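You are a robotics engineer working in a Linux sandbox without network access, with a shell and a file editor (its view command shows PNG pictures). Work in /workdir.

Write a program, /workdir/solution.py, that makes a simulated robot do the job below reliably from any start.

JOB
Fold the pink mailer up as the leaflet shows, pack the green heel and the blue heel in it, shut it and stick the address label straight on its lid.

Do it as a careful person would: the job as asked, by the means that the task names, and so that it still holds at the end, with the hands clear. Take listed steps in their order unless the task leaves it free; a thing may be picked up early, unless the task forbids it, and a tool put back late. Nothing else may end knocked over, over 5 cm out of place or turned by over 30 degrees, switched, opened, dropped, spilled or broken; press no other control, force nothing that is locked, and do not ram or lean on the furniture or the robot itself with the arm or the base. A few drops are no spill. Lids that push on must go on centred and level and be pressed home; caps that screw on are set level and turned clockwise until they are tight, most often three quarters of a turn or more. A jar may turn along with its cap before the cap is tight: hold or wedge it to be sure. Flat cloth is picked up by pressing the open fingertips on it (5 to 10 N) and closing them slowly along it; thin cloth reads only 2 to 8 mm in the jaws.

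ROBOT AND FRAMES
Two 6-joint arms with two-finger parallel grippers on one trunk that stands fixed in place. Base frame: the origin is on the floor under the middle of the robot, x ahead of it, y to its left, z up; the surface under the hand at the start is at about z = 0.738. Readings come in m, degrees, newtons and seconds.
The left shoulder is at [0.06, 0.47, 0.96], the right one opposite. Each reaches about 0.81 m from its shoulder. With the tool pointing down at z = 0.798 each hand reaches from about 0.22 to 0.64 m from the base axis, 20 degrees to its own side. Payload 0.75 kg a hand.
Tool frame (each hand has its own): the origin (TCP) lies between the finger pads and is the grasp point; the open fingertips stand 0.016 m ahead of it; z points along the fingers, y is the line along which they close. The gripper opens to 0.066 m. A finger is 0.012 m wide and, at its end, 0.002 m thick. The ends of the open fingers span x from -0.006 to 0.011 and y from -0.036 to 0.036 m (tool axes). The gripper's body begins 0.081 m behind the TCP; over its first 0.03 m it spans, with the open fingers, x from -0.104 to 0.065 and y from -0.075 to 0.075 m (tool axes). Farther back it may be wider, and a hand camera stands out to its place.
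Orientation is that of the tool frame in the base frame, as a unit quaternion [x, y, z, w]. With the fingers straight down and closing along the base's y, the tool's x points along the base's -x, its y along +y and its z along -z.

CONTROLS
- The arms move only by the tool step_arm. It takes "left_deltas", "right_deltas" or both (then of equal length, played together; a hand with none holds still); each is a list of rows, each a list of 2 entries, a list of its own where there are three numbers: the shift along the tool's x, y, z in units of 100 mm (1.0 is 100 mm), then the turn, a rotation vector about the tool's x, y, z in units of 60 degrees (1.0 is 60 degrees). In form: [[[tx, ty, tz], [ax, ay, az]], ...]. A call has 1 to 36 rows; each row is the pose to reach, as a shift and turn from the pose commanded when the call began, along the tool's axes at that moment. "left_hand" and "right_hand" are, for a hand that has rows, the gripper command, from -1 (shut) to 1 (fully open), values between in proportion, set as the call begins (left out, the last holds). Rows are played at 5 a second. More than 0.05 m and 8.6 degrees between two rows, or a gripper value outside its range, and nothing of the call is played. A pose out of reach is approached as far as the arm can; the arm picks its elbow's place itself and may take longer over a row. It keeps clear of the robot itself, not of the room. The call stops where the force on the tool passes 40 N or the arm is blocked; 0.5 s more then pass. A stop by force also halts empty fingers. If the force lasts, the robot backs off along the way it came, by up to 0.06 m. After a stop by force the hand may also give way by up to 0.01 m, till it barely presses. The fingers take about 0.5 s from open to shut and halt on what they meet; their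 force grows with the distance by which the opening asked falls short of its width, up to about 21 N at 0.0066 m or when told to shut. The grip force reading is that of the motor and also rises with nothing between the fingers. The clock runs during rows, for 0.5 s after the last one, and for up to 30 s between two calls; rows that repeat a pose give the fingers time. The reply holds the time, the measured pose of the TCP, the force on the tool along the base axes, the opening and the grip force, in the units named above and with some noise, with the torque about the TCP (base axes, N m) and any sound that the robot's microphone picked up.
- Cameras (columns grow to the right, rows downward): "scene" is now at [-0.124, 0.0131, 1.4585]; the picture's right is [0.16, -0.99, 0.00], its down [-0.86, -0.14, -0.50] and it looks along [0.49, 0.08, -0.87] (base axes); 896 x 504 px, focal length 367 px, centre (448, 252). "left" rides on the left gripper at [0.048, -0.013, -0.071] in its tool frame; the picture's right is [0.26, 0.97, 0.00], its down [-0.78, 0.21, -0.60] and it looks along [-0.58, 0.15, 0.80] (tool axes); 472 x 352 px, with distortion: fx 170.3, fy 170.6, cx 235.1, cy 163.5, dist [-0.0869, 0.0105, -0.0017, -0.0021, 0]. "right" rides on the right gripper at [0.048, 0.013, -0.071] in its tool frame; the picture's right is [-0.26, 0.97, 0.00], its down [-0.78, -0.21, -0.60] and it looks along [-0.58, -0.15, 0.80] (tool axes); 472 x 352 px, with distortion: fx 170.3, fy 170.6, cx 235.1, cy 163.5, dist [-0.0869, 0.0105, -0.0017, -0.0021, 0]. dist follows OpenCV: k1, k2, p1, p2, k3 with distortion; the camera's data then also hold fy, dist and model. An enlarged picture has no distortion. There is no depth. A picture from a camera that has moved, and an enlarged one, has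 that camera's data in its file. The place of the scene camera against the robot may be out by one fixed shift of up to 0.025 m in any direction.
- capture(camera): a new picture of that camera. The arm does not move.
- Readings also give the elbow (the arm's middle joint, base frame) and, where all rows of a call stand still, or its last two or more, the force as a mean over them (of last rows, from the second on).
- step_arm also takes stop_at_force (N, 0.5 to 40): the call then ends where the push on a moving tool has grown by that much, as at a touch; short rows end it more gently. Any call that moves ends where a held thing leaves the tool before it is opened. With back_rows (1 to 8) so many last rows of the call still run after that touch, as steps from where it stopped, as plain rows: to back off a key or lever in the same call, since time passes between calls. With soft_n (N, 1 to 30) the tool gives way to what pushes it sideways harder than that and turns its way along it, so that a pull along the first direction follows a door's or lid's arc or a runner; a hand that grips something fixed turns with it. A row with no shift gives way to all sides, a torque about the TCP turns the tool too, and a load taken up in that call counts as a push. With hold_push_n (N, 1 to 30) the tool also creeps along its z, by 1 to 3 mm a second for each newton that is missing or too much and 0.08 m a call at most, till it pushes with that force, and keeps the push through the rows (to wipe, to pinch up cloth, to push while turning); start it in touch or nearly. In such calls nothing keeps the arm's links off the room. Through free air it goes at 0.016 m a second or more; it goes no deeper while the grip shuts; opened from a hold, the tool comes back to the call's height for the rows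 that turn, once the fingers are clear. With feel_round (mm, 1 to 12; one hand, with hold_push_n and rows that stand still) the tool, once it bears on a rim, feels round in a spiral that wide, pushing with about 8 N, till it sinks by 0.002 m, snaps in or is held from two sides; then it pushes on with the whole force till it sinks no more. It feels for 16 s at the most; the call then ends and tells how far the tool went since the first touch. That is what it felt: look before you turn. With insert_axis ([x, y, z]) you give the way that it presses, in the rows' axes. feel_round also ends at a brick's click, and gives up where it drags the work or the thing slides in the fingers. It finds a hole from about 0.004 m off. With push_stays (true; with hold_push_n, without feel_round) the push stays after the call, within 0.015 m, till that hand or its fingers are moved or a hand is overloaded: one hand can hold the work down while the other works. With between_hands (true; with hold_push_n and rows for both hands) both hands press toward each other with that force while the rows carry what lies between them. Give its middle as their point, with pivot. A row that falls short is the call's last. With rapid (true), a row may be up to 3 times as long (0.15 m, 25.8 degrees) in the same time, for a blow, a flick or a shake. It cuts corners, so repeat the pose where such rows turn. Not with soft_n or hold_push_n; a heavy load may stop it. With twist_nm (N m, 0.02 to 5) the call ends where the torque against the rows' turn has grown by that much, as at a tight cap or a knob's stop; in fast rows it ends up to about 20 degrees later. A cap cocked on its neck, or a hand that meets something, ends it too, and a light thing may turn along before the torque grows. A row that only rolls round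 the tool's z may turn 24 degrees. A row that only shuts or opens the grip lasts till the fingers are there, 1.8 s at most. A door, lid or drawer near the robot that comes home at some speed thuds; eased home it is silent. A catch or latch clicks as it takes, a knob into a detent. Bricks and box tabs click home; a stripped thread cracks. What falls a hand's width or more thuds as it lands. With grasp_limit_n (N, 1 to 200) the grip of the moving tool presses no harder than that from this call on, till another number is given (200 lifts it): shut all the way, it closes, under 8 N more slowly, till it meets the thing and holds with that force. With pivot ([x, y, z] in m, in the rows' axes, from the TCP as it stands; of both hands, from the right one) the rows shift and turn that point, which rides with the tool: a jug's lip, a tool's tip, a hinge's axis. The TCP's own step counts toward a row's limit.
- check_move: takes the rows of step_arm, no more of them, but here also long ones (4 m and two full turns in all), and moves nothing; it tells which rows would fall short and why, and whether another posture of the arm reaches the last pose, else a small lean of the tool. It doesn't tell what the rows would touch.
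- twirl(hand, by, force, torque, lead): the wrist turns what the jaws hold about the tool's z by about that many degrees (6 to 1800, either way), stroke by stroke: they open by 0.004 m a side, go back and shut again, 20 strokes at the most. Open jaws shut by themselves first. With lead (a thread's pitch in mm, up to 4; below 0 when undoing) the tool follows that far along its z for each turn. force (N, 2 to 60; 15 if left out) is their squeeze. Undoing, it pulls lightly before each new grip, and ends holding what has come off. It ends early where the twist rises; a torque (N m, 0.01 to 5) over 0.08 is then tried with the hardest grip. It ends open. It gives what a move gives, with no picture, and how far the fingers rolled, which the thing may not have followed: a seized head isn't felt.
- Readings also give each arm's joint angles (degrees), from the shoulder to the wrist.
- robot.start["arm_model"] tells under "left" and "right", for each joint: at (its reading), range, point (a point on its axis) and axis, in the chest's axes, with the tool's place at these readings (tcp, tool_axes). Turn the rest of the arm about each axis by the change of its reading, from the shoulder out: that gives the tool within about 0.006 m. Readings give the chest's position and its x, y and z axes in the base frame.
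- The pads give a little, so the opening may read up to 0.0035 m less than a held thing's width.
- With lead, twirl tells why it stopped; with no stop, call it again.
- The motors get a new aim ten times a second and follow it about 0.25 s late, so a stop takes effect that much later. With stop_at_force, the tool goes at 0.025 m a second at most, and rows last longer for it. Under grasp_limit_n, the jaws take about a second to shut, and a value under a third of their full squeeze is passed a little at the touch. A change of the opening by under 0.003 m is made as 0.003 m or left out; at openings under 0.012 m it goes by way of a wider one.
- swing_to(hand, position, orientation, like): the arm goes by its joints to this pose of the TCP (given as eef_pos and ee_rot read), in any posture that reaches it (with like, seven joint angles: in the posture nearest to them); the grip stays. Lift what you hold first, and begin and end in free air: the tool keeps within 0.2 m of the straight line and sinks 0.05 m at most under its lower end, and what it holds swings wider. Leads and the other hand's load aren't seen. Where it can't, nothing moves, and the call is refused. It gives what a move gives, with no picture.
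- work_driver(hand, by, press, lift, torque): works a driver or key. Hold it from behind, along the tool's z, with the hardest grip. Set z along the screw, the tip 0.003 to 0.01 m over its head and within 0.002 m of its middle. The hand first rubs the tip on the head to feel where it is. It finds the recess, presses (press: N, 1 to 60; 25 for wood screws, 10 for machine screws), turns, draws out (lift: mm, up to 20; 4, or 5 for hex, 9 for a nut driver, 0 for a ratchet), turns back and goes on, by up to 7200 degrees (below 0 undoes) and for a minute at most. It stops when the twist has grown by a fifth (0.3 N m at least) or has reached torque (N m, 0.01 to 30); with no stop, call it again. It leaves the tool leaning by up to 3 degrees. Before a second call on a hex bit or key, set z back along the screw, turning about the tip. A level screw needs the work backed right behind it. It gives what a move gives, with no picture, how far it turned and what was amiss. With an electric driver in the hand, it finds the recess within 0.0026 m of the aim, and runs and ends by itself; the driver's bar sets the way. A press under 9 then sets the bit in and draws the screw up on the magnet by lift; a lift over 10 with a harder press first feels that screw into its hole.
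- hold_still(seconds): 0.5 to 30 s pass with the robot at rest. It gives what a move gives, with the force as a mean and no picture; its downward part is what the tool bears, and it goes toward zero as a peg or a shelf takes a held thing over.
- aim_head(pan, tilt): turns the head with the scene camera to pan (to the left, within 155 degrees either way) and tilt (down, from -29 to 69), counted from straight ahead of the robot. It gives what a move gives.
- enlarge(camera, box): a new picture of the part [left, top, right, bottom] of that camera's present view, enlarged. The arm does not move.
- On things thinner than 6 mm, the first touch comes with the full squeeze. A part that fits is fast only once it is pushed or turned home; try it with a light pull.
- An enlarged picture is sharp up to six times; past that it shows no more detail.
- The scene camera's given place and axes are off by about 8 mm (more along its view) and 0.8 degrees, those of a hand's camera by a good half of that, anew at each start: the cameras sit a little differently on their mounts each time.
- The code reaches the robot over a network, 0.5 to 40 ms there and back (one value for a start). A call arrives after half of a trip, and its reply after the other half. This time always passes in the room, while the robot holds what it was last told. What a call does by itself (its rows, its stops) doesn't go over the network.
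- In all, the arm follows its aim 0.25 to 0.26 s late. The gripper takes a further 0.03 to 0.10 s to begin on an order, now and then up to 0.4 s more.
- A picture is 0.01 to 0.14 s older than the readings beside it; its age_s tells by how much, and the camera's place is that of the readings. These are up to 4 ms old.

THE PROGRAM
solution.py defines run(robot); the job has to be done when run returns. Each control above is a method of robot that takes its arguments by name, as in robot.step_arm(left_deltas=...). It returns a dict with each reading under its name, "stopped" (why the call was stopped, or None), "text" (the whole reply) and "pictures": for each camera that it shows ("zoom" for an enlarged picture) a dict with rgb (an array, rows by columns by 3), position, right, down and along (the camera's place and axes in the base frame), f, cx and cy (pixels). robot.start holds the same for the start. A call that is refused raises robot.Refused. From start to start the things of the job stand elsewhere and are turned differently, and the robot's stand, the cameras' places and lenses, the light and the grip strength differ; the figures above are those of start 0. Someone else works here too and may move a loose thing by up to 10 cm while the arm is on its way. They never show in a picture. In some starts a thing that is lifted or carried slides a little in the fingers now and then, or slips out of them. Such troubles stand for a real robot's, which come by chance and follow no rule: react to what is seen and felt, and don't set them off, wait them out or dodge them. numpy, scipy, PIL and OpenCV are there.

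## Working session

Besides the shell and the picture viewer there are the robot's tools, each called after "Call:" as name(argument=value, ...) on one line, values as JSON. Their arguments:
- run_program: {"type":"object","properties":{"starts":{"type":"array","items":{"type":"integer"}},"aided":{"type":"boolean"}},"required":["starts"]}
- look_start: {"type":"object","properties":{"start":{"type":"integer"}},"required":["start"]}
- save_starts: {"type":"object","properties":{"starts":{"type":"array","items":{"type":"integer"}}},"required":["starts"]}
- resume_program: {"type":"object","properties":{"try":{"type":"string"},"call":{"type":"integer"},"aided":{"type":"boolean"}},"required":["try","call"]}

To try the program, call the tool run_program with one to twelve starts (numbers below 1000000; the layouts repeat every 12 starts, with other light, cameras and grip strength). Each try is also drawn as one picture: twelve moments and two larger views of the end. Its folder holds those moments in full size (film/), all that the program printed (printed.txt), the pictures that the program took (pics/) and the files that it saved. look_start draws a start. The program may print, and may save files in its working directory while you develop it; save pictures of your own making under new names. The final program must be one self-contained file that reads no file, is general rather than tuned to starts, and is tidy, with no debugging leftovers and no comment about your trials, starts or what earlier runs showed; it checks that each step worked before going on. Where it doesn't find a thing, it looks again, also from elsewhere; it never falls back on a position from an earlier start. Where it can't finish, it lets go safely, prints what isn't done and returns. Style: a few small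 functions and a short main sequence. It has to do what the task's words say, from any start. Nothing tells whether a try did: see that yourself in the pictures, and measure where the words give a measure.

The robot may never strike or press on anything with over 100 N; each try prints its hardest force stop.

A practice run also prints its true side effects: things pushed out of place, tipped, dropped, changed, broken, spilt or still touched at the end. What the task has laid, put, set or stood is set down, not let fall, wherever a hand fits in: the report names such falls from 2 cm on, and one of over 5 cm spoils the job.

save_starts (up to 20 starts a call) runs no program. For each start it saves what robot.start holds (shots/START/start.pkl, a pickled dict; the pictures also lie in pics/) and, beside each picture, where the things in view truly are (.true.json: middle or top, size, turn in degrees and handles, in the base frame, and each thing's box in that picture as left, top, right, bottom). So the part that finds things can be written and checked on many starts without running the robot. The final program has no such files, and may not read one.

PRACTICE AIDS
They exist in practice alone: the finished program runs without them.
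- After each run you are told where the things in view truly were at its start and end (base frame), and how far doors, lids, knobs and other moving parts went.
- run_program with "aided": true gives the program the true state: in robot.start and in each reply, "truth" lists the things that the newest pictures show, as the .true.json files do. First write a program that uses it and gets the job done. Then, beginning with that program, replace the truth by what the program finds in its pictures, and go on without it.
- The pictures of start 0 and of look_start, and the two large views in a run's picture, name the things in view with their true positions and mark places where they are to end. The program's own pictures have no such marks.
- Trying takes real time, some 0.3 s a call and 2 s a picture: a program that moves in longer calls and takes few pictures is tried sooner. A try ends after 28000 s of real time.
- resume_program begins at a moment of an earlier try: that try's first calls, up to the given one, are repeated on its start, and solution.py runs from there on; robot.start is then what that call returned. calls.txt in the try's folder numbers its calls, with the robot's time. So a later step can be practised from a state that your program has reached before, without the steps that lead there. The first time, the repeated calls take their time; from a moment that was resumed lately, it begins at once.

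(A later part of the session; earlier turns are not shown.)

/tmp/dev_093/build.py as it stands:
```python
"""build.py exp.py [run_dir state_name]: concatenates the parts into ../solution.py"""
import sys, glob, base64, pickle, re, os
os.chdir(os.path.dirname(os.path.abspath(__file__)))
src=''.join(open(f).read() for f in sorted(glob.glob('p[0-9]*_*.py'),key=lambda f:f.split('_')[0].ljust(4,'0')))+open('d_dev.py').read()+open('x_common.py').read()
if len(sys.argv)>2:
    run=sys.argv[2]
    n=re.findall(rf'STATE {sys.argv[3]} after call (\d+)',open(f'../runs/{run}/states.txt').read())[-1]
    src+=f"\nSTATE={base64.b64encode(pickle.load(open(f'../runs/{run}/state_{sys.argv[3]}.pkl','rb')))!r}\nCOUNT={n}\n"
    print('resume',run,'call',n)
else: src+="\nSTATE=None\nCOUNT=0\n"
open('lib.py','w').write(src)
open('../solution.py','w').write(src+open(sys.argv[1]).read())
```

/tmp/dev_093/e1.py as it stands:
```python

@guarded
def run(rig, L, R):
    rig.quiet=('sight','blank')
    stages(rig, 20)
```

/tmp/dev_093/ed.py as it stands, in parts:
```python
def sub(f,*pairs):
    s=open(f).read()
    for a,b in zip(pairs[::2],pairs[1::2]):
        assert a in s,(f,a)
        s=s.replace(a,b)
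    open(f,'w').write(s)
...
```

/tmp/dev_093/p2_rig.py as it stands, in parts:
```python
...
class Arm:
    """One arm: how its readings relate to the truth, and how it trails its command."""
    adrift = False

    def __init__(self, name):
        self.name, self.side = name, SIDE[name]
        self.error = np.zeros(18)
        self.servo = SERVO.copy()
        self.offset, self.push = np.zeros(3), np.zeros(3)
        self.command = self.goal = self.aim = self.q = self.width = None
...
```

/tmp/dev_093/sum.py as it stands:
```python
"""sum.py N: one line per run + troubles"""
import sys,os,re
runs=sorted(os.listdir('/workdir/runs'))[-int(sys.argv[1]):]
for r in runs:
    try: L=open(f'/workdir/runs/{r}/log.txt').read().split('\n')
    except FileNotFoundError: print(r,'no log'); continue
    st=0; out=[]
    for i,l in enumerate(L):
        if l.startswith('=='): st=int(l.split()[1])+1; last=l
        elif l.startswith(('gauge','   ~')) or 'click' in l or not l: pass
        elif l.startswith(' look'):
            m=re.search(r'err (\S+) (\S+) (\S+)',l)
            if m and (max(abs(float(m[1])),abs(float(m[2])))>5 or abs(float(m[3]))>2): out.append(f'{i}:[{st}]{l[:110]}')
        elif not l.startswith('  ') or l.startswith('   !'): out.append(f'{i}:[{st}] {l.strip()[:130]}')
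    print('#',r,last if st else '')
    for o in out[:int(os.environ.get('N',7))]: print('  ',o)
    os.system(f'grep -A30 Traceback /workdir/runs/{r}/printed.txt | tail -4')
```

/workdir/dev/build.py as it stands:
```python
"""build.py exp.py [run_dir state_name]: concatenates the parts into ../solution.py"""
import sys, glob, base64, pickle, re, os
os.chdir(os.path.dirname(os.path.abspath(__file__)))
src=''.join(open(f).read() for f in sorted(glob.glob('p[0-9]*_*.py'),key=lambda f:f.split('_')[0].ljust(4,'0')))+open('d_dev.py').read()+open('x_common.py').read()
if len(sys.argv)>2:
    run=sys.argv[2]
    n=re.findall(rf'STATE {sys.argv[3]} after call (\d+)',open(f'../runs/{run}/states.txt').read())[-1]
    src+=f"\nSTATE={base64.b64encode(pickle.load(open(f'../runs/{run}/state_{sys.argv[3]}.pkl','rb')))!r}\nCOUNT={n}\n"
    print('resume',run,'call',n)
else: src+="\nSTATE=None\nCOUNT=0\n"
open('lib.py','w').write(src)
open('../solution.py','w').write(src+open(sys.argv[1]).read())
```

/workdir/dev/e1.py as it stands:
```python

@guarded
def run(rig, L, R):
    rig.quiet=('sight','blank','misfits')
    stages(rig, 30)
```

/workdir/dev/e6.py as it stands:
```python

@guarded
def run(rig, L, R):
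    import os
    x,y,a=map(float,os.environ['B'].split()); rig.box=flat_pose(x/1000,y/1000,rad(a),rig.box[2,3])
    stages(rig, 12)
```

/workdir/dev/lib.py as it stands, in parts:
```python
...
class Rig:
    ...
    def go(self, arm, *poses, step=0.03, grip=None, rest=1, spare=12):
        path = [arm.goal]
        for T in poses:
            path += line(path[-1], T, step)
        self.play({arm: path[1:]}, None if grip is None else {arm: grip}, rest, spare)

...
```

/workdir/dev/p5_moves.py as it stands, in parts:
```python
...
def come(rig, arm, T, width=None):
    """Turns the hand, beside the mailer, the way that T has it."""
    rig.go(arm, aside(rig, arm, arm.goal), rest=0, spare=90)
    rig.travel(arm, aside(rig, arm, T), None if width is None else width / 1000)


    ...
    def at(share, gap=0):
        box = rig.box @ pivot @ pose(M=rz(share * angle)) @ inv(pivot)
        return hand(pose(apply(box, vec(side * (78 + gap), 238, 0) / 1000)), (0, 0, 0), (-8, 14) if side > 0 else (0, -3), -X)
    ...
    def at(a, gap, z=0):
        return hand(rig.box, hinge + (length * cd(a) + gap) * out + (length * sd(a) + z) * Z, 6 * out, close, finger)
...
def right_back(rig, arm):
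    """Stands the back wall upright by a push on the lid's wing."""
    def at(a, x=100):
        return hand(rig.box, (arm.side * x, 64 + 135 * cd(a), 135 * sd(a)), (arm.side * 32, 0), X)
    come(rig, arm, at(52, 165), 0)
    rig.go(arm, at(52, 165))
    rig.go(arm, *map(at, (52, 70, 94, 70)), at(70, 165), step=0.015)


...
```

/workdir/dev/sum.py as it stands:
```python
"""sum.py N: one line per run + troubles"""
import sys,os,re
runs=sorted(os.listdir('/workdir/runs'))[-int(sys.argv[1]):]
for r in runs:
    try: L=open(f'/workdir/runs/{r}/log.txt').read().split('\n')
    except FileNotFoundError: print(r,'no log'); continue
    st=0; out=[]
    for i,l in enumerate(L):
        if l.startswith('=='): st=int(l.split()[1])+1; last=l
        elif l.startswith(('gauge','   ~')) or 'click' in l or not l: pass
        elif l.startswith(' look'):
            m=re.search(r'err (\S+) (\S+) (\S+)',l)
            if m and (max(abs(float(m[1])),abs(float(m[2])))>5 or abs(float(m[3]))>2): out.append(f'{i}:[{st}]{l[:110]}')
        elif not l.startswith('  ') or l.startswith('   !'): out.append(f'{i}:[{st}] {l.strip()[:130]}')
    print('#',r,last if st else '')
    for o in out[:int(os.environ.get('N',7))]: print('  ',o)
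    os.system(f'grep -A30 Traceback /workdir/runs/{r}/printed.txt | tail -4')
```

```bash
cd /workdir/dev; python3 - <<'E'
from ed import *
sub('p5_moves.py',"""    def at(a, x=100):""","""    def at(a, x=104):""","""    come(rig, arm, at(52, 165), 0)
    rig.go(arm, at(52, 165))
    rig.go(arm, *map(at, (52, 70, 94, 70)), at(70, 165), step=0.015)""","""    come(rig, arm, at(56, 165), 0)
    rig.go(arm, at(56, 165))
    rig.go(arm, *map(at, (56, 70, 94, 70)), at(70, 165), step=0.015, spare=22)""")
E
python3 build.py e6.py 109_start52 7; for b in "371 180 -85" "366 180 -82" ; do echo $b; B="$b" python3 dry.py 2>&1 | grep -v "(168,0,5)"| tail -12; done;  python3 build.py e1.py 109_start53 6
```

```text
resume 109_start52 call 222
371 180 -85
s 222.0
366 180 -82
s 222.6
12 fold_front_ear<turn_front_ear<tried l plate 5(-126,-66,15)
resume 109_start53 call 214
```

Call:
resume_program(try="109_start53", call=214, aided=true)

```text
start 53: the program ran to its end; ended at 1152 s after 436 calls; force stops 0; side effects: none; picture: runs/110_start53/film.png
truly, at the start (base frame, m): pink mailer middle [0.318, 0.194, 0.74], turned -78.0 degrees; green heel middle [0.323, 0.469, 0.748], turned -149.0 degrees; pink mailer inside top [0.322, 0.195, 0.741], turned -78.0 degrees; blue heel middle [0.469, 0.424, 0.748], turned -29.0 degrees; address label middle [0.445, -0.222, 0.814], turned -82.0 degrees; pink mailer right front ear middle [0.259, 0.07, 0.74], turned to -0.0 degrees (shut 90.0, open 0.0); pink mailer right wall top middle [0.349, 0.044, 0.74], turned to 0.0 degrees (shut 90.0, open 0.0); pink mailer right outer wall middle [0.343, 0.077, 0.74], turned to -0.0 degrees (shut 90.0, open 0.0); pink mailer right inner wall middle [0.356, 0.012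, 0.74], turned to 0.0 degrees (shut 90.0, open 0.0); pink mailer front wall middle [0.236, 0.176, 0.74], turned to 0.0 degrees (shut 90.0, open 0.0); pink mailer right back ear middle [0.422, 0.104, 0.74], turned to 0.0 degrees (shut 90.0, open 0.0); pink mailer left inner wall middle [0.28, 0.376, 0.74], turned to 0.0 degrees (shut 90.0, open 0.0); pink mailer left wall top middle [0.287, 0.343, 0.74], turned to 0.0 degrees (shut 90.0, open 0.0); pink mailer left back ear middle [0.377, 0.317, 0.74], turned to 0.0 degrees (shut 90.0, open 0.0); pink mailer left outer wall middle [0.294, 0.31, 0.74], turned to -0.0 degrees (shut 90.0, open 0.0); pink mailer left lid wing middle [0.462, 0.325, 0.74], turned to 0.0 degrees (shut 90.0, open 0.0)
truly, at the end (base frame, m): pink mailer middle [0.406, 0.081, 0.74], turned -92.0 degrees; green heel middle [0.404, 0.055, 0.751], turned -178.0 degrees; pink mailer inside top [0.41, 0.081, 0.741], turned -92.0 degrees; blue heel middle [0.404, 0.115, 0.751], turned 180.0 degrees; address label middle [0.406, 0.067, 0.8], turned -94.0 degrees; pink mailer left wall top middle [0.41, 0.166, 0.801], turned to 91.9 degrees (shut 90.0, open 0.0); pink mailer right wall top middle [0.403, -0.004, 0.801], turned to 89.8 degrees (shut 90.0, open 0.0); pink mailer right front ear middle [0.372, -0.003, 0.769], turned to 89.5 degrees (shut 90.0, open 0.0); pink mailer left outer wall middle [0.41, 0.169, 0.771], turned to 89.6 degrees (shut 90.0, open 0.0); pink mailer left front ear middle [0.379, 0.167, 0.769], turned to 89.5 degrees (shut 90.0, open 0.0); pink mailer left lid wing middle [0.41, 0.158, 0.776], turned to 89.0 degrees (shut 90.0, open 0.0); pink mailer right outer wall middle [0.403, -0.007, 0.771], turned to 89.6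 degrees (shut 90.0, open 0.0); pink mailer left inner wall middle [0.409, 0.162, 0.771], turned to 87.4 degrees (shut 90.0, open 0.0); pink mailer left back ear middle [0.439, 0.165, 0.768], turned to 89.5 degrees (shut 90.0, open 0.0); pink mailer right lid wing middle [0.404, 0.003, 0.776], turned to 87.9 degrees (shut 90.0, open 0.0); pink mailer right inner wall middle [0.403, -0.001, 0.771], turned to 90.5 degrees (shut 90.0, open 0.0)
truly, parts that move: pink mailer right front ear turns from 90 (shut) to 0 (open) degrees: -0 at the start, -34.3 to 172 on the way, 89.5 at the end; pink mailer right wall top turns from 90 (shut) to 0 (open) degrees: 0 at the start, -0.4 to 98.5 on the way, 89.8 at the end; pink mailer right outer wall turns from 90 (shut) to 0 (open) degrees: -0 at the start, -2.1 to 90.4 on the way, 89.6 at the end; pink mailer right inner wall turns from 90 (shut) to 0 (open) degrees: 0 at the start, 0 to 110.9 on the way, 90.5 at the end; pink mailer front wall turns from 90 (shut) to 0 (open) degrees: 0 at the start, 0 to 150.9 on the way, 89.4 at the end; pink mailer right back ear turns from 90 (shut) to 0 (open) degrees: 0 at the start, -36.2 to 159.1 on the way, 89.5 at the end; pink mailer left inner wall turns from 90 (shut) to 0 (open) degrees: 0 at the start, 0 to 108 on the way, 87.4 at the end; pink mailer left wall top turns from 90 (shut) to 0 (open) degrees: 0 at the start, -0.4 to 99.6 on the way, 91.9 at the end
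```

```bash
cd /workdir/dev; python3 sum.py 1; sed -n '1,/== 12/p' ../runs/110_start53/log.txt | grep -E "pressed|ear35|ear [abc]|opened|look" | cut -c1-170; cat p3_see.py
```

```text
# 110_start53 == 20 stick the label on ok, call 650, t 1152
 look s1 0s cover 0.99 moved 0.5 6.5 -0.8 err -0.1 0.8 -0.1 
  pressed53 151.1 | l (1,8,27) m(1,-2,2) F(2,14,13) w0.0 g23.8 | F22 B151 lbe-36 rbe-36 | off 0.1 -4.1 1.4
 look s2 1s cover 1.00 moved -1.0 -4.0 1.5 err -0.5 0.2 0.2 B88 lbe-14 rbe-13
  ear35 | l (-123,10,15) m(-2,1,0) F(0,5,-4) w56.6 g0.7 | lbe31 rbe-15 | off 0.6 -0.3 -0.1
 look s3 0s cover 1.00 moved 0.0 0.5 -0.0 err 0.1 0.3 0.2 B70 lbe80
  ear35 | r (124,13,13) m(2,4,-3) F(-5,6,-3) w55.7 g0.7 | lbe81 rbe26 | off -0.1 -0.5 -0.2
 look s4 0s cover 1.00 moved 0.0 0.0 -0.0 err -0.1 0.3 0.2 B70 rbe92/82
  pressed34 151.1 | l (42,22,31) m(-2,1,-2) F(-1,-10,18) w66.0 g0.7 | F151 B69 lfe-34 lbe81 rfe-34 rbe81 | off 1.0 5.4 -1.7
 look s5 1s cover 0.99 moved -2.5 5.5 -1.2 err -0.5 -0.0 0.1 F81 lfe-11 rfe-13 rbe92/81
  ear a | r (96,-8,24) m(2,3,0) F(9,-4,2) w43.7 g0.1 | F85 lfe-14 lbe81 rbe81 | off 0.5 -0.0 -0.1
  opened | r (97,-31,21) m(4,1,-6) F(-3,3,-3) w45.6 g0.0 | F84 lfe-14 lbe81 rbe82 | off 0.5 0.1 -0.1
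  ear b | r (54,-42,34) m(-1,3,2) F(11,-4,2) w45.8 g0.0 | F78 B69 lfe-14 lbe81 rfe125 rbe82 | off 0.3 0.1 -0.1
  ear c | r (51,-52,33) m(-1,0,0) F(7,-3,8) w7.4 g30.1 | B69 lfe-14 lbe81 rfe172 rbe82 | off 0.3 0.1 -0.1
 look s6 0s cover 0.99 moved 0.0 2.5 0.0 err -0.4 0.1 0.2 F80 rfe90
  ear a | l (-97,-11,21) m(-3,-1,-2) F(-2,5,-4) w43.9 g0.2 | lfe84 lbe81 rbe82 | off 0.4 -0.0 -0.2
  opened | l (-96,-32,26) m(-3,0,-1) F(-1,1,-1) w45.6 g0.1 | F85 lbe81 rbe82 | off 0.4 -0.0 -0.2
  ear b | l (-57,-43,31) m(-2,2,-1) F(-3,-2,1) w45.6 g0.1 | F79 B69 lfe130 lbe81 rbe82 | off 0.5 0.0 -0.2
  ear c | l (-56,-49,31) m(-4,3,-2) F(1,7,-1) w6.5 g30.1 | F87 B70 lfe172 lbe81 rbe82 | off 0.4 3.0 -1.0
 look s7 0s cover 0.99 moved 1.0 2.5 -1.0 err -0.3 -0.2 0.0 F77 lfe91 rbe92/82


# ---------------------------------------------------------------- pictures

class View:
    """An undistorted picture with its camera's pose."""

    def __init__(self, picture):
        self.rgb = np.asarray(picture['rgb'], np.float32)
        self.f, self.centre = picture['f'], vec(picture['cx'], picture['cy'])
        U, _, V = np.linalg.svd(np.column_stack([picture['right'], picture['down'], picture['along']]))
        self.camera = pose(picture['position'], U @ V)

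    def pixels(self, points):
        """Where points given in the camera's frame fall."""
        return points[..., :2] / np.maximum(points[..., 2:], 1e-3) * self.f + self.centre

    def project(self, points):
        return self.pixels(apply(inv(self.camera), points))

    def on_level(self, pixels, z):
        """Where the rays through these pixels meet the level z."""
        rays = np.c_[(pixels - self.centre) / self.f, np.ones(len(pixels))] @ self.camera[:3, :3].T
        return self.camera[:3, 3] + rays * (z - self.camera[2, 3]) / np.minimum(rays[:, 2:], -1e-3)

    def within(self, points):
        mask = np.zeros(self.rgb.shape[:2], np.uint8)
        fill(mask, self.project(points), 1)
        return mask > 0

    def votes(self, backdrop=None):
        """For each pixel, 1 if it is pinker or far brighter than the table, -1 if not, near 0 if it tells nothing.

        In front of the leaflet, only what differs from the backdrop picture counts as card.
        """
        rgb, shown = cv2.GaussianBlur(self.rgb, (0, 0), 0.8), self.within(SHOWN)
        red, green, blue = cv2.split(rgb)
        lit = (red > 0.3 * np.percentile(red[shown], 97)) & (red > 0.8 * blue)
        pink, bright = (layer - np.percentile(layer[lit & shown], 35) for layer in (pinkness(rgb), np.log(green + blue + 30)))
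        vote = 50 * pink + 10 * np.maximum(bright - 0.2, 0)
        if backdrop:
            was, behind = cv2.GaussianBlur(backdrop.rgb, (0, 0), 0.8), self.within(BEHIND)
            pinker = pinkness(rgb) - np.minimum(pinkness(was), np.percentile(pinkness(was)[behind], 75))
            vote, shown = np.where(behind, np.minimum(50 * pinker, abs(rgb - was).max(2) / 6), vote), shown | behind
        return np.where(lit, np.clip(vote - 2.2, -1, 1), -0.2) * shown


def pinkness(rgb):
    return rgb @ np.float32([1, -2, 1]) / (rgb.sum(2) + 30)


def fill(image, pixels, value):
    cv2.fillConvexPoly(image, cv2.convexHull(np.int32(np.clip(pixels, -9000, 9000) * 16)), value, shift=4)


# The table as the scene camera sees it, between the robot's plate and the leaflets.
SHOWN = np.array([(0.18, -0.3, 0.835), (0.18, 0.52, 0.835), (0.55, 0.58, 0.738), (0.55, -0.3, 0.738)])
BEHIND = np.array([(x, y, 0.738) for x in (0.55, 0.9) for y in (-0.3, 0.58)])
HALF_OUTLINE = [
    [(13, -114), (85, -114), (85, -112.5), (109, -110.5), (134, -96.3), (134, -60.5), (130, -56.7)],
    [(132, -55.3), (149.2, -55.3), (149.2, -51.5), (214, -48), (214, -39)], [(214, -18), (214, 18)],
    [(214, 39), (214, 48), (149.2, 51.5), (149.2, 55.3), (132, 55.3)],
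    [(130, 56.7), (134, 60.5), (134, 96.3), (109, 110.5), (85, 112.5)],
    [(87, 119), (95, 123), (105, 131), (115, 142.5), (128.3, 162), (128.3, 194.5), (77, 213), (77, 220), (72.2, 220),
     (72.2, 252), (70.5, 260.4), (65.8, 267.6), (58.6, 272.3), (50.2, 274), (0, 274)],
    [(79.3, 17), (79.3, 39), (83.7, 39), (83.7, 17)], [(79.3, -39), (79.3, -17), (83.7, -17), (83.7, -39)]]


def outline():
    """Points along the flat blank's cut edges, and their outward normals."""
    points, normals = [], []
    for chain in HALF_OUTLINE:
        for a, b in zip(np.array(chain), np.array(chain[1:])):
            n, t = int(norm(b - a) / 3), unit(b - a)
            for k in range(n if n > 1 else 0):
                x, y = a + (b - a) * (k + 0.5) / n
                points += [(x, y, 3), (-x, y, 3)]
                normals += [(t[1], -t[0], 0), (-t[1], -t[0], 0)]
    return np.array(points) / 1000, np.array(normals)


def fit_flat(view, T, reaches=(40, 25, 14, 8, 5, 3, 3)):
    """Refines the flat blank's pose T in the camera's frame; also gives the share of edge points that fit."""
    P, N = outline()
    smooth = cv2.GaussianBlur(view.rgb, (0, 0), 1.5)
    light = cv2.GaussianBlur(view.rgb @ np.float32([0.4, 0, 0.6]), (0, 0), 1)
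    pink = np.float32(light > 0.55 * np.percentile(light, 95))
    dark = np.float32(smooth.max(2) < 45)
    for reach in reaches:
        C = apply(T, P)
        u = view.pixels(C)
        t = view.pixels(apply(T, P + 1e-4 * np.cross([0, 0, 1], N))) - u
        n = t[:, ::-1] * (1, -1) / (norm(t, axis=1, keepdims=True) + 1e-12)
        n *= np.sign((n * (view.pixels(apply(T, P + 1e-4 * N)) - u)).sum(1))[:, None]
        s = np.arange(-reach - 4, reach + 4.01, 0.5)
        S = u[:, None] + s[None, :, None] * n[:, None]
        v, pk, dk = (map_coordinates(im, [S[..., 1], S[..., 0]], order=1, mode='nearest') for im in (light, pink, dark))
        G = (v[:, 7:-9] - v[:, 9:-7]) * (pk[:, :-16] > 0.5) * (dk[:, 16:] < 0.5)
        k = np.clip((G * (1 - 0.5 * abs(s[8:-8]) / reach)).argmax(1), 1, G.shape[1] - 2)
        a, b, c = (G[np.arange(len(k)), k + j] for j in (-1, 0, 1))
        found = u + n * (s[8:-8][k] + 0.5 * np.clip(0.5 * (a - c) / np.minimum(a - 2 * b + c, -1e-6), -1, 1))[:, None]
        ok = (C[:, 2] > 0.03) & (u > 5).all(1) & (u < vec(*light.shape[::-1]) - 5).all(1) & (b > 6)
        if ok.sum() < 60:
            return T, 0

        def off(x):
            return ((view.pixels(apply(T @ small(x), P[ok])) - found[ok]) * n[ok]).sum(1)
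        fit = least_squares(off, np.zeros(6), loss='cauchy', f_scale=max(0.5, reach / 5), x_scale=[1e-3] * 3 + [1e-2] * 3)
        T = T @ small(fit.x)
    good = (abs(off(np.zeros(6))) < 1).sum()
    return T, good / max(ok.sum(), 200)


def flat_pose(x, y, yaw, z):
    return pose((x, y, z), rz(yaw))


ERROR_SPREAD = np.r_[rad([0.5, 0.5, 0.6, 2, 1.2, 2.5]), [0.005] * 3, rad([0.3] * 3), [0.005] * 3, rad([0.5] * 3)]


def calibrate(rig, sights, box):
    """Fits both arms' errors and the blank's place to sights: (arm, joints, camera mount, blank in camera)."""
    def unpack(x):
        return {arm: x[4 + 18 * i:22 + 18 * i] * ERROR_SPREAD for i, arm in enumerate(rig.arms)}

    def off(x):
        errors, B, out = unpack(x), flat_pose(*x[:4]), [x[4:] * 0.4]
        for arm, q, mount, seen in sights:
            E = inv(arm.tool(q, errors[arm]) @ small(errors[arm][12:]) @ mount) @ B @ inv(seen)
            out += [E[:3, 3] * 1000, rotvec(E[:3, :3]) * 250]
        return np.concatenate(out)
    start = np.r_[box[:2, 3], np.arctan2(box[1, 0], box[0, 0]), box[2, 3], np.zeros(36)]
    fit = least_squares(off, start, loss='soft_l1', x_scale=np.r_[[0.005] * 4, np.ones(36)])
    misfits = norm(fit.fun[36:].reshape(-1, 6), axis=1)
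    rig.mark(f'misfits {misfits}')
    if misfits.max() > 3:
        if len(sights) < 14:
            raise Failed('the views of the blank disagree')
        return calibrate(rig, [sight for sight, misfit in zip(sights, misfits) if misfit < misfits.max()], box)
    for arm, error in unpack(fit.x).items():
        arm.error = error
    return flat_pose(*fit.x[:4])


def yaw_of(T):
    return np.arctan2(T[1, 0], T[0, 0])


SLABS = {name: np.vstack([panel[3] - 1.5 * Z, panel[3] + 1.5 * Z]) for name, panel in PANELS.items()}


def sketch(view, box, angles):
    """The picture the mailer would make, with each panel in a number of its own."""
    places, image = folded(angles), np.zeros(view.rgb.shape[:2], np.uint8)
    slabs = [apply(box, apply(places[name], slab) / 1000) for name, slab in SLABS.items()]
    middles = np.array([slab.mean(0) for slab in slabs])
    back = inv(view.camera)
    for k in np.argsort(2 * middles[:, 2] - norm(middles - view.camera[:3, 3], axis=1)):
        fill(image, view.pixels(apply(back, slabs[k])), int(k) + 1)
    return image


class Likeness:
    """Scores a sketch by how much pink it covers and by how evenly each of its panels is lit."""

    def __init__(self, view, backdrop=None):
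        vote = view.votes(backdrop)
        card = np.maximum(vote, 0)
        shade = np.log(view.rgb.sum(2) + 60)
        shade -= np.average(shade, weights=card + 1e-9)
        self.view, self.area = view, card.sum() + 1
        self.sums = [np.r_[0, np.cumsum(layer, dtype=float)] for layer in (vote, card, card * shade)]
        self.card = card

    def __call__(self, box, angles):
        labels = sketch(self.view, box, angles).ravel()
        cuts = np.r_[0, np.flatnonzero(labels[1:] != labels[:-1]) + 1, len(labels)]
        vote, card, shade = (np.bincount(labels[cuts[:-1]], np.diff(total[cuts])) for total in self.sums)
        self.cover = card[1:].sum() / ((2 * card - vote)[1:].sum() + 1)
        return vote[1:].sum() + 2 * (shade ** 2 / (card + 20)).sum()


def climb(score, x, step, finest):
    """Pattern search for a higher score, from steps of the given sizes down to the share finest of them."""
    x, best, share = np.array(x, float), score(x), 1
    while share >= finest:
        before = x
        for move in (*np.diag(step) * share, None):
            move = x - before if move is None else move
            for sign in (1, -1) if move.any() else ():
                found = best
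                while (value := score(x + sign * move)) > best:
                    x, best = x + sign * move, value
                if best > found:
                    break
        if abs((x - before) / step).max() < 1.5 * share:
            share /= 2
    return x, best


def shifted(box, x):
    return box @ pose((x[0] / 1000, x[1] / 1000, 0), rz(rad(x[2])))


def align(likeness, box, angles, finest=0.1):
    x, score = climb(lambda x: likeness(shifted(box, x), angles), np.zeros(3), vec(16, 16, 6), finest)
    return score, shifted(box, x)


def search(likeness, z, angles):
    """Finds the mailer anywhere on the table."""
    view = likeness.view
    points = view.on_level(np.argwhere(cv2.erode(likeness.card, np.ones((5, 5))) > 0.8)[::5, ::-1], z)
    points = points[(points[:, 0] < 0.58) & (points[:, 1] > -0.3)]
    if len(points) < 20:
        raise Failed('the mailer is not in sight')
    guesses = [flat_pose(*np.median(points, 0)[:2], rad(yaw), z) @ pose((0, -0.06, 0)) for yaw in range(0, 360, 20)]
    _, box = max((align(likeness, box, angles, 1) for box in guesses), key=lambda found: found[0])
    return align(likeness, box, angles)[1]


TURNS = np.array([rz(rad(yaw)) for yaw in range(360)])


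def patches(view, mask, z, shapes):
    """Poses on the level z of the things in the mask that have one of these shapes (mm), the likeliest first."""
    found, ways = [], TURNS[::5, :2, 0]
    for contour, shape in product(cv2.findContours(np.uint8(mask), cv2.RETR_LIST, cv2.CHAIN_APPROX_SIMPLE)[0], shapes):
        if cv2.contourArea(hull := cv2.convexHull(contour)) > 200:
            points = view.on_level(hull[:, 0], z)
            ray = points.mean(0) - view.camera[:3, 3]
            reach = (np.c_[ways, ways @ ray[:2] / -ray[2]] @ TURNS @ shape.T).max(2)
            gaps = (1000 * points[:, :2] @ ways.T).max(0) - reach
            middles = gaps @ ways * 2 / len(ways)
            gaps -= middles @ ways.T
            yaw = gaps.std(1).argmin()
            misfit = gaps[yaw].std() + 0.25 * abs(gaps[yaw].mean())
            if misfit < 2.6 and (abs(middles[yaw] - (410, 120)) < (270, 480)).all():
                found.append((misfit, flat_pose(*middles[yaw] / 1000, rad(yaw), z)))
    patches.misfits = sorted(round(m, 2) for m, _ in found)
    return [T for _, T in sorted(found, key=lambda item: item[0])]


HEEL = np.array([(x, y, 15 + 0.145 * x) for x, y in [(-26.5, -21), (-26.5, 21), *(TURNS[np.r_[-90:91:15], :2, 0] * 22.5 + (4, 0))]])
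LABEL = np.array(list(product((-42.5, 42.5), (-35, 35), (0,))))
COLOURS = ('green', 'blue')


def coloured(view, colour):
    red, green, blue = cv2.split(cv2.GaussianBlur(view.rgb, (0, 0), 0.8))
    return green > np.maximum(1.08 * red, blue) + 6 if colour == 'green' else blue > np.maximum(1.2 * red, green) + 10


def heels_in(view, colour, table):
    """A heel's sides may be too dark to show their colour."""
    return patches(view, coloured(view, colour), table, (HEEL, np.vstack([HEEL, HEEL * (1, 1, 0)])))


def whites(view):
    """Masks of the white things, for several ideas of white."""
    white = cv2.GaussianBlur(view.rgb, (0, 0), 0.8).min(2)
    return [white > share * np.percentile(white, 99.5) for share in (0.72, 0.85, 0.93, 0.6)]


def labels_in(view, z):
    return (T @ pose(M=rz(np.pi * (T[0, 1] < 0))) for mask in whites(view) for T in patches(view, mask, z, (LABEL,)))


def held_label(view, place):
    """The pose of a label near this place, told by its two far corners."""
    for mask in whites(view):
        edge = max(cv2.findContours(np.uint8(mask), cv2.RETR_LIST, cv2.CHAIN_APPROX_SIMPLE)[0], key=cv2.contourArea)
        points = apply(inv(place), view.on_level(edge[:, 0], place[2, 3]))
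        left, right = (points[(points @ (side, 1, 0)).argmax()] for side in (-1, 1))
        if abs(norm(right - left) - 0.085) < 0.004:
            return place @ pose((left + right) * (0.5, 0.5, 0), rz(np.arctan2(*(right - left)[1::-1]))) @ pose((0, -0.035, 0))
    return place


def track(likeness, box, angles, expected):
    """Fits the mailer's place and creases to a picture. The creases with an expected angle are tried at every angle."""
    hoped = angles | expected
    names = [name for name in hoped if name in expected or name[1] == 0]
    prior = vec(*map(hoped.get, names))

    def state(x):
        return shifted(box, x), angles | dict(zip(names, x[3:]))

    def score(x):
        return likeness(*state(x)) - 1e-4 * likeness.area * abs(x[3:] - prior).sum()

    def fit(creases):
        x = np.r_[climb(lambda x: score(np.r_[x, creases]), np.zeros(3), vec(16, 16, 6), 0.2)[0], creases]
        for _ in range(2):
            for k in (3 + names.index(name) for name in expected):
                x = max((np.r_[x[:k], a, x[k + 1:]] for a in (x[k], *range(-16, 125, 8))), key=score)
            x = climb(score, x, np.r_[2, 2, 1, np.full(len(names), 6)], 0.2)[0]
        return x
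    found = state(max(map(fit, (prior, [angles.get(name, 0) for name in names])), key=score))
    likeness(*found)
    return *found, likeness.cover
```

```bash
cd /workdir/dev; grep -n "truth" p[0-9]*.py; sed -i 's/how its readings relate to the truth, and/how far its readings are off, and/' p2_rig.py; python3 final.py; awk 'length>130' ../solution.py; python3 build.py e1.py
```

```text
p2_rig.py:9:    """One arm: how its readings relate to the truth, and how it trails its command."""
unused: ['__call__'] lines 1642 longest 140
    'wing': ('lid', (77, 0), [(77, 117), (87, 119), (95, 123), (105, 131), (115, 142.5), (128.3, 162), (128.3, 194.5), (77, 213)])}
HEEL = np.array([(x, y, 15 + 0.145 * x) for x, y in [(-26.5, -21), (-26.5, 21), *(TURNS[np.r_[-90:91:15], :2, 0] * 22.5 + (4, 0))]])
    return pose((np.clip(x, 0.27, max(x0 + 0.06, 0.3)), y0 - arm.side * max(arm.side * (y0 - y), 0.2), np.clip(z, z0 + 0.15, 1)), T[:3, :3])
    path = [hinge + (0, 60, 40), hinge + (0, 60, 3.5), hinge + (0, 49, 3.5)] + [behind(hinge, Y, 54, a) for a in range(18, 80, 10)]
        return hand(rig.box, p, (25, np.interp(tuck, (30, 110), (12, -10))), Y) @ pose(vec(0, -8.5 - 0.9 * gap, 15 - 0.4 * gap) / 1000)
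        p = apply(box, vec(0, 0.05, 0) + rng.uniform(-0.06, 0.06, 3) * (1, 1, 0)) - M @ vec(-0.3, 0, 0.95) * rng.uniform(0.11, 0.2)
        attempt(rig, f'move the {colour} heel aside', partial(park_heel, colour=colour), done=partial(parked, rig, colour), tries=5)
        attempt(rig, f'turn the {arm.name} front ear in', partial(turn_front_ear, arm=arm), {('front ear', arm.side): 90, FRONT: 80}, 25)
        attempt(rig, f'lock the {arm.name} side', partial(shut_side, arm=arm), {(kind, arm.side): 90 for kind in ('outer', 'top', 'inner')})
        attempt(rig, f'pack the {colour} heel', partial(pack_heel, colour=colour, x=x), done=partial(packed, rig, colour), tries=5)
```

Call:
run_program(starts=[60,61,62,63,64,65,66,67,68,69,70,71])

```text
start 60: the program ran to its end; ended at 1189 s after 670 calls; force stops 0; side effects: none; picture: runs/111_start60/film.png
truly, at the start (base frame, m): pink mailer middle [0.304, 0.075, 0.739], turned -66.0 degrees; green heel middle [0.401, 0.393, 0.747], turned 170.0 degrees; pink mailer inside top [0.308, 0.076, 0.741], turned -66.0 degrees; blue heel middle [0.52, 0.429, 0.747], turned -83.0 degrees; address label middle [0.539, -0.195, 0.813], turned -77.0 degrees; pink mailer right front ear middle [0.272, -0.058, 0.739], turned to -0.0 degrees (shut 90.0, open 0.0); pink mailer right outer wall middle [0.352, -0.034, 0.739], turned to -0.0 degrees (shut 90.0, open 0.0); pink mailer front wall middle [0.227, 0.041, 0.739], turned to 0.0 degrees (shut 90.0, open 0.0); pink mailer right wall top middle [0.366, -0.065, 0.739], turned to 0.0 degrees (shut 90.0, open 0.0); pink mailer right inner wall middle [0.38, -0.096, 0.739], turned to 0.0 degrees (shut 90.0, open 0.0); pink mailer left lid wing middle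 [0.418, 0.233, 0.739], turned to 0.0 degrees (shut 90.0, open 0.0); pink mailer right back ear middle [0.424, 0.009, 0.739], turned to 0.0 degrees (shut 90.0, open 0.0); pink mailer back wall middle [0.382, 0.109, 0.739], turned to -0.0 degrees (shut 90.0, open 0.0); pink mailer left back ear middle [0.336, 0.208, 0.739], turned to 0.0 degrees (shut 90.0, open 0.0); pink mailer left front ear middle [0.184, 0.141, 0.739], turned to -0.0 degrees (shut 90.0, open 0.0); pink mailer left outer wall middle [0.256, 0.184, 0.739], turned to -0.0 degrees (shut 90.0, open 0.0)
truly, at the end (base frame, m): pink mailer middle [0.415, 0.08, 0.739], turned -94.0 degrees; green heel middle [0.406, 0.053, 0.75], turned -2.0 degrees; pink mailer inside top [0.419, 0.08, 0.741], turned -94.0 degrees; blue heel middle [0.412, 0.113, 0.75], turned 177.0 degrees; address label middle [0.415, 0.066, 0.8], turned -95.0 degrees; pink mailer left wall top middle [0.421, 0.165, 0.8], turned to 91.8 degrees (shut 90.0, open 0.0); pink mailer right wall top middle [0.408, -0.005, 0.8], turned to 86.5 degrees (shut 90.0, open 0.0); pink mailer left outer wall middle [0.421, 0.169, 0.77], turned to 89.6 degrees (shut 90.0, open 0.0); pink mailer left front ear middle [0.39, 0.168, 0.769], turned to 89.5 degrees (shut 90.0, open 0.0); pink mailer right front ear middle [0.378, -0.002, 0.769], turned to 89.5 degrees (shut 90.0, open 0.0); pink mailer left lid wing middle [0.421, 0.158, 0.776], turned to 89.0 degrees (shut 90.0, open 0.0); pink mailer left inner wall middle [0.421, 0.162, 0.77], turned to 87.5 degrees (shut 90.0, open 0.0); pink mailer right outer wall middle [0.408, -0.008, 0.77], turned to 89.6 degrees (shut 90.0, open 0.0); pink mailer left back ear middle [0.45, 0.163, 0.768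], turned to 89.5 degrees (shut 90.0, open 0.0); pink mailer right inner wall middle [0.409, -0.001, 0.771], turned to 92.8 degrees (shut 90.0, open 0.0); pink mailer right lid wing middle [0.41, 0.003, 0.775], turned to 89.0 degrees (shut 90.0, open 0.0)
truly, parts that move: pink mailer right front ear turns from 90 (shut) to 0 (open) degrees: -0 at the start, -37 to 172 on the way, 89.5 at the end; pink mailer right outer wall turns from 90 (shut) to 0 (open) degrees: -0 at the start, -6.4 to 90.4 on the way, 89.6 at the end; pink mailer front wall turns from 90 (shut) to 0 (open) degrees: 0 at the start, 0 to 151.5 on the way, 89.4 at the end; pink mailer right wall top turns from 90 (shut) to 0 (open) degrees: 0 at the start, -0.4 to 99 on the way, 86.5 at the end; pink mailer right inner wall turns from 90 (shut) to 0 (open) degrees: 0 at the start, 0 to 111 on the way, 92.8 at the end; pink mailer left lid wing turns from 90 (shut) to 0 (open) degrees: 0 at the start, 0 to 93.5 on the way, 89 at the end; pink mailer right back ear turns from 90 (shut) to 0 (open) degrees: 0 at the start, -48.8 to 157.9 on the way, 89.5 at the end; pink mailer back wall turns from 90 (shut) to 0 (open) degrees: -0 at the start, -0 to 154.7 on the way, 91 at the end

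start 61: the program ran to its end; ended at 1178 s after 678 calls; force stops 0; side effects: none; picture: runs/111_start61/film.png
truly, at the start (base frame, m): pink mailer middle [0.28, 0.078, 0.738], turned -79.0 degrees; green heel middle [0.448, 0.291, 0.746], turned 17.0 degrees; pink mailer inside top [0.284, 0.079, 0.739], turned -79.0 degrees; blue heel middle [0.368, 0.299, 0.746], turned -74.0 degrees; address label middle [0.425, -0.22, 0.812], turned -77.0 degrees; pink mailer left lid wing middle [0.426, 0.207, 0.738], turned to 0.0 degrees (shut 90.0, open 0.0); pink mailer right wall top middle [0.309, -0.072, 0.738], turned to 0.0 degrees (shut 90.0, open 0.0); pink mailer right outer wall middle [0.302, -0.039, 0.738], turned to -0.0 degrees (shut 90.0, open 0.0); pink mailer right back ear middle [0.382, -0.013, 0.738], turned to 0.0 degrees (shut 90.0, open 0.0); pink mailer right inner wall middle [0.315, -0.105, 0.738], turned to 0.0 degrees (shut 90.0, open 0.0); pink mailer left back ear middle [0.342, 0.201, 0.738], turned to 0.0 degrees (shut 90.0, open 0.0); pink mailer right front ear middle [0.219, -0.044, 0.738], turned to -0.0 degrees (shut 90.0, open 0.0); pink mailer right lid wing middle [0.464, 0.012, 0.738], turned to 0.0 degrees (shut 90.0, open 0.0); label feeder middle [0.472, -0.209, 0.774], turned -77.0 degrees; pink mailer left inner wall middle [0.245, 0.261, 0.738], turned to 0.0 degrees (shut 90.0, open 0.0); pink mailer back wall middle [0.363, 0.094, 0.738], turned to -0.0 degrees (shut 90.0, open 0.0)
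truly, at the end (base frame, m): pink mailer middle [0.409, 0.073, 0.738], turned -97.0 degrees; green heel middle [0.394, 0.048, 0.749], turned -6.0 degrees; pink mailer inside top [0.413, 0.073, 0.739], turned -97.0 degrees; blue heel middle [0.404, 0.105, 0.749], turned 175.0 degrees; address label middle [0.406, 0.059, 0.799], turned -97.0 degrees; pink mailer left wall top middle [0.419, 0.158, 0.799], turned to 89.7 degrees (shut 90.0, open 0.0); pink mailer right wall top middle [0.399, -0.011, 0.799], turned to 89.0 degrees (shut 90.0, open 0.0); pink mailer left outer wall middle [0.419, 0.161, 0.769], turned to 89.5 degrees (shut 90.0, open 0.0); pink mailer left front ear middle [0.388, 0.161, 0.767], turned to 89.5 degrees (shut 90.0, open 0.0); pink mailer right front ear middle [0.369, -0.008, 0.767], turned to 89.5 degrees (shut 90.0, open 0.0); pink mailer left lid wing middle [0.419, 0.15, 0.774], turned to 89.0 degrees (shut 90.0, open 0.0); pink mailer left inner wall middle [0.418, 0.154, 0.769], turned to 89.7 degrees (shut 90.0, open 0.0); pink mailer right outer wall middle [0.399, -0.015, 0.769], turned to 89.6 degrees (shut 90.0, open 0.0); pink mailer right lid wing middle [0.401, -0.004, 0.774], turned to 88.0 degrees (shut 90.0, open 0.0); pink mailer left back ear middle [0.448, 0.155, 0.767], turned to 89.5 degrees (shut 90.0, open 0.0); pink mailer right inner wall middle [0.4, -0.008, 0.769], turned to 91.3 degrees (shut 90.0, open 0.0)
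truly, parts that move: pink mailer left lid wing turns from 90 (shut) to 0 (open) degrees: 0 at the start, -0.2 to 94.1 on the way, 89 at the end; pink mailer right wall top turns from 90 (shut) to 0 (open) degrees: 0 at the start, -0.4 to 98.9 on the way, 89 at the end; pink mailer right outer wall turns from 90 (shut) to 0 (open) degrees: -0 at the start, -1.7 to 90.5 on the way, 89.6 at the end; pink mailer right back ear turns from 90 (shut) to 0 (open) degrees: 0 at the start, -43.9 to 159.8 on the way, 89.5 at the end; pink mailer right inner wall turns from 90 (shut) to 0 (open) degrees: 0 at the start, 0 to 111.2 on the way, 91.3 at the end; pink mailer left back ear turns from 90 (shut) to 0 (open) degrees: 0 at the start, -43.9 to 161.9 on the way, 89.5 at the end; pink mailer right front ear turns from 90 (shut) to 0 (open) degrees: -0 at the start, -36.7 to 172 on the way, 89.5 at the end; pink mailer right lid wing turns from 90 (shut) to 0 (open) degrees: 0 at the start, -0.3 to 94.6 on the way, 88 at the end

start 62: the program ran to its end; ended at 1172 s after 651 calls; force stops 0; side effects: none; picture: runs/111_start62/film.png
truly, at the start (base frame, m): pink mailer middle [0.23, 0.229, 0.745], turned -90.0 degrees; green heel middle [0.47, 0.399, 0.753], turned 98.0 degrees; pink mailer inside top [0.234, 0.229, 0.746], turned -90.0 degrees; blue heel middle [0.392, 0.496, 0.753], turned 47.0 degrees; address label middle [0.418, -0.128, 0.819], turned -87.0 degrees; pink mailer right inner wall middle [0.229, 0.042, 0.745], turned to 0.0 degrees (shut 90.0, open 0.0); pink mailer right wall top middle [0.229, 0.076, 0.745], turned to 0.0 degrees (shut 90.0, open 0.0); pink mailer right back ear middle [0.313, 0.119, 0.745],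 turned to 0.0 degrees (shut 90.0, open 0.0); pink mailer right outer wall middle [0.23, 0.11, 0.745], turned to -0.0 degrees (shut 90.0, open 0.0); pink mailer right lid wing middle [0.398, 0.128, 0.745], turned to 0.0 degrees (shut 90.0, open 0.0); pink mailer left lid wing middle [0.399, 0.327, 0.745], turned to 0.0 degrees (shut 90.0, open 0.0); pink mailer left back ear middle [0.314, 0.337, 0.745], turned to 0.0 degrees (shut 90.0, open 0.0); pink mailer right front ear middle [0.147, 0.12, 0.745], turned to -0.0 degrees (shut 90.0, open 0.0); pink mailer left inner wall middle [0.232, 0.415, 0.745], turned to 0.0 degrees (shut 90.0, open 0.0); pink mailer left wall top middle [0.231, 0.381, 0.745], turned to 0.0 degrees (shut 90.0, open 0.0); pink mailer back wall middle [0.315, 0.228, 0.745], turned to -0.0 degrees (shut 90.0, open 0.0)
truly, at the end (base frame, m): pink mailer middle [0.405, 0.083, 0.745], turned -91.0 degrees; green heel middle [0.394, 0.055, 0.756], turned -1.0 degrees; pink mailer inside top [0.409, 0.083, 0.746], turned -91.0 degrees; blue heel middle [0.395, 0.116, 0.756], turned -2.0 degrees; address label middle [0.407, 0.071, 0.806], turned -91.0 degrees; pink mailer right wall top middle [0.403, -0.002, 0.806], turned to 88.9 degrees (shut 90.0, open 0.0); pink mailer left wall top middle [0.406, 0.169, 0.806], turned to 88.1 degrees (shut 90.0, open 0.0); pink mailer right outer wall middle [0.403, -0.005, 0.776], turned to 89.6 degrees (shut 90.0, open 0.0); pink mailer left outer wall middle [0.406, 0.172, 0.776], turned to 89.5 degrees (shut 90.0, open 0.0); label feeder middle [0.465, -0.126, 0.781], turned -86.0 degrees; pink mailer right lid wing middle [0.404, 0.006, 0.781], turned to 87.8 degrees (shut 90.0, open 0.0); pink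 mailer right inner wall middle [0.403, 0.001, 0.776], turned to 91.5 degrees (shut 90.0, open 0.0); pink mailer left lid wing middle [0.407, 0.161, 0.781], turned to 89.0 degrees (shut 90.0, open 0.0); pink mailer left inner wall middle [0.406, 0.165, 0.776], turned to 91.2 degrees (shut 90.0, open 0.0); pink mailer left front ear middle [0.376, 0.169, 0.774], turned to 89.5 degrees (shut 90.0, open 0.0); pink mailer left back ear middle [0.436, 0.168, 0.774], turned to 89.5 degrees (shut 90.0, open 0.0)
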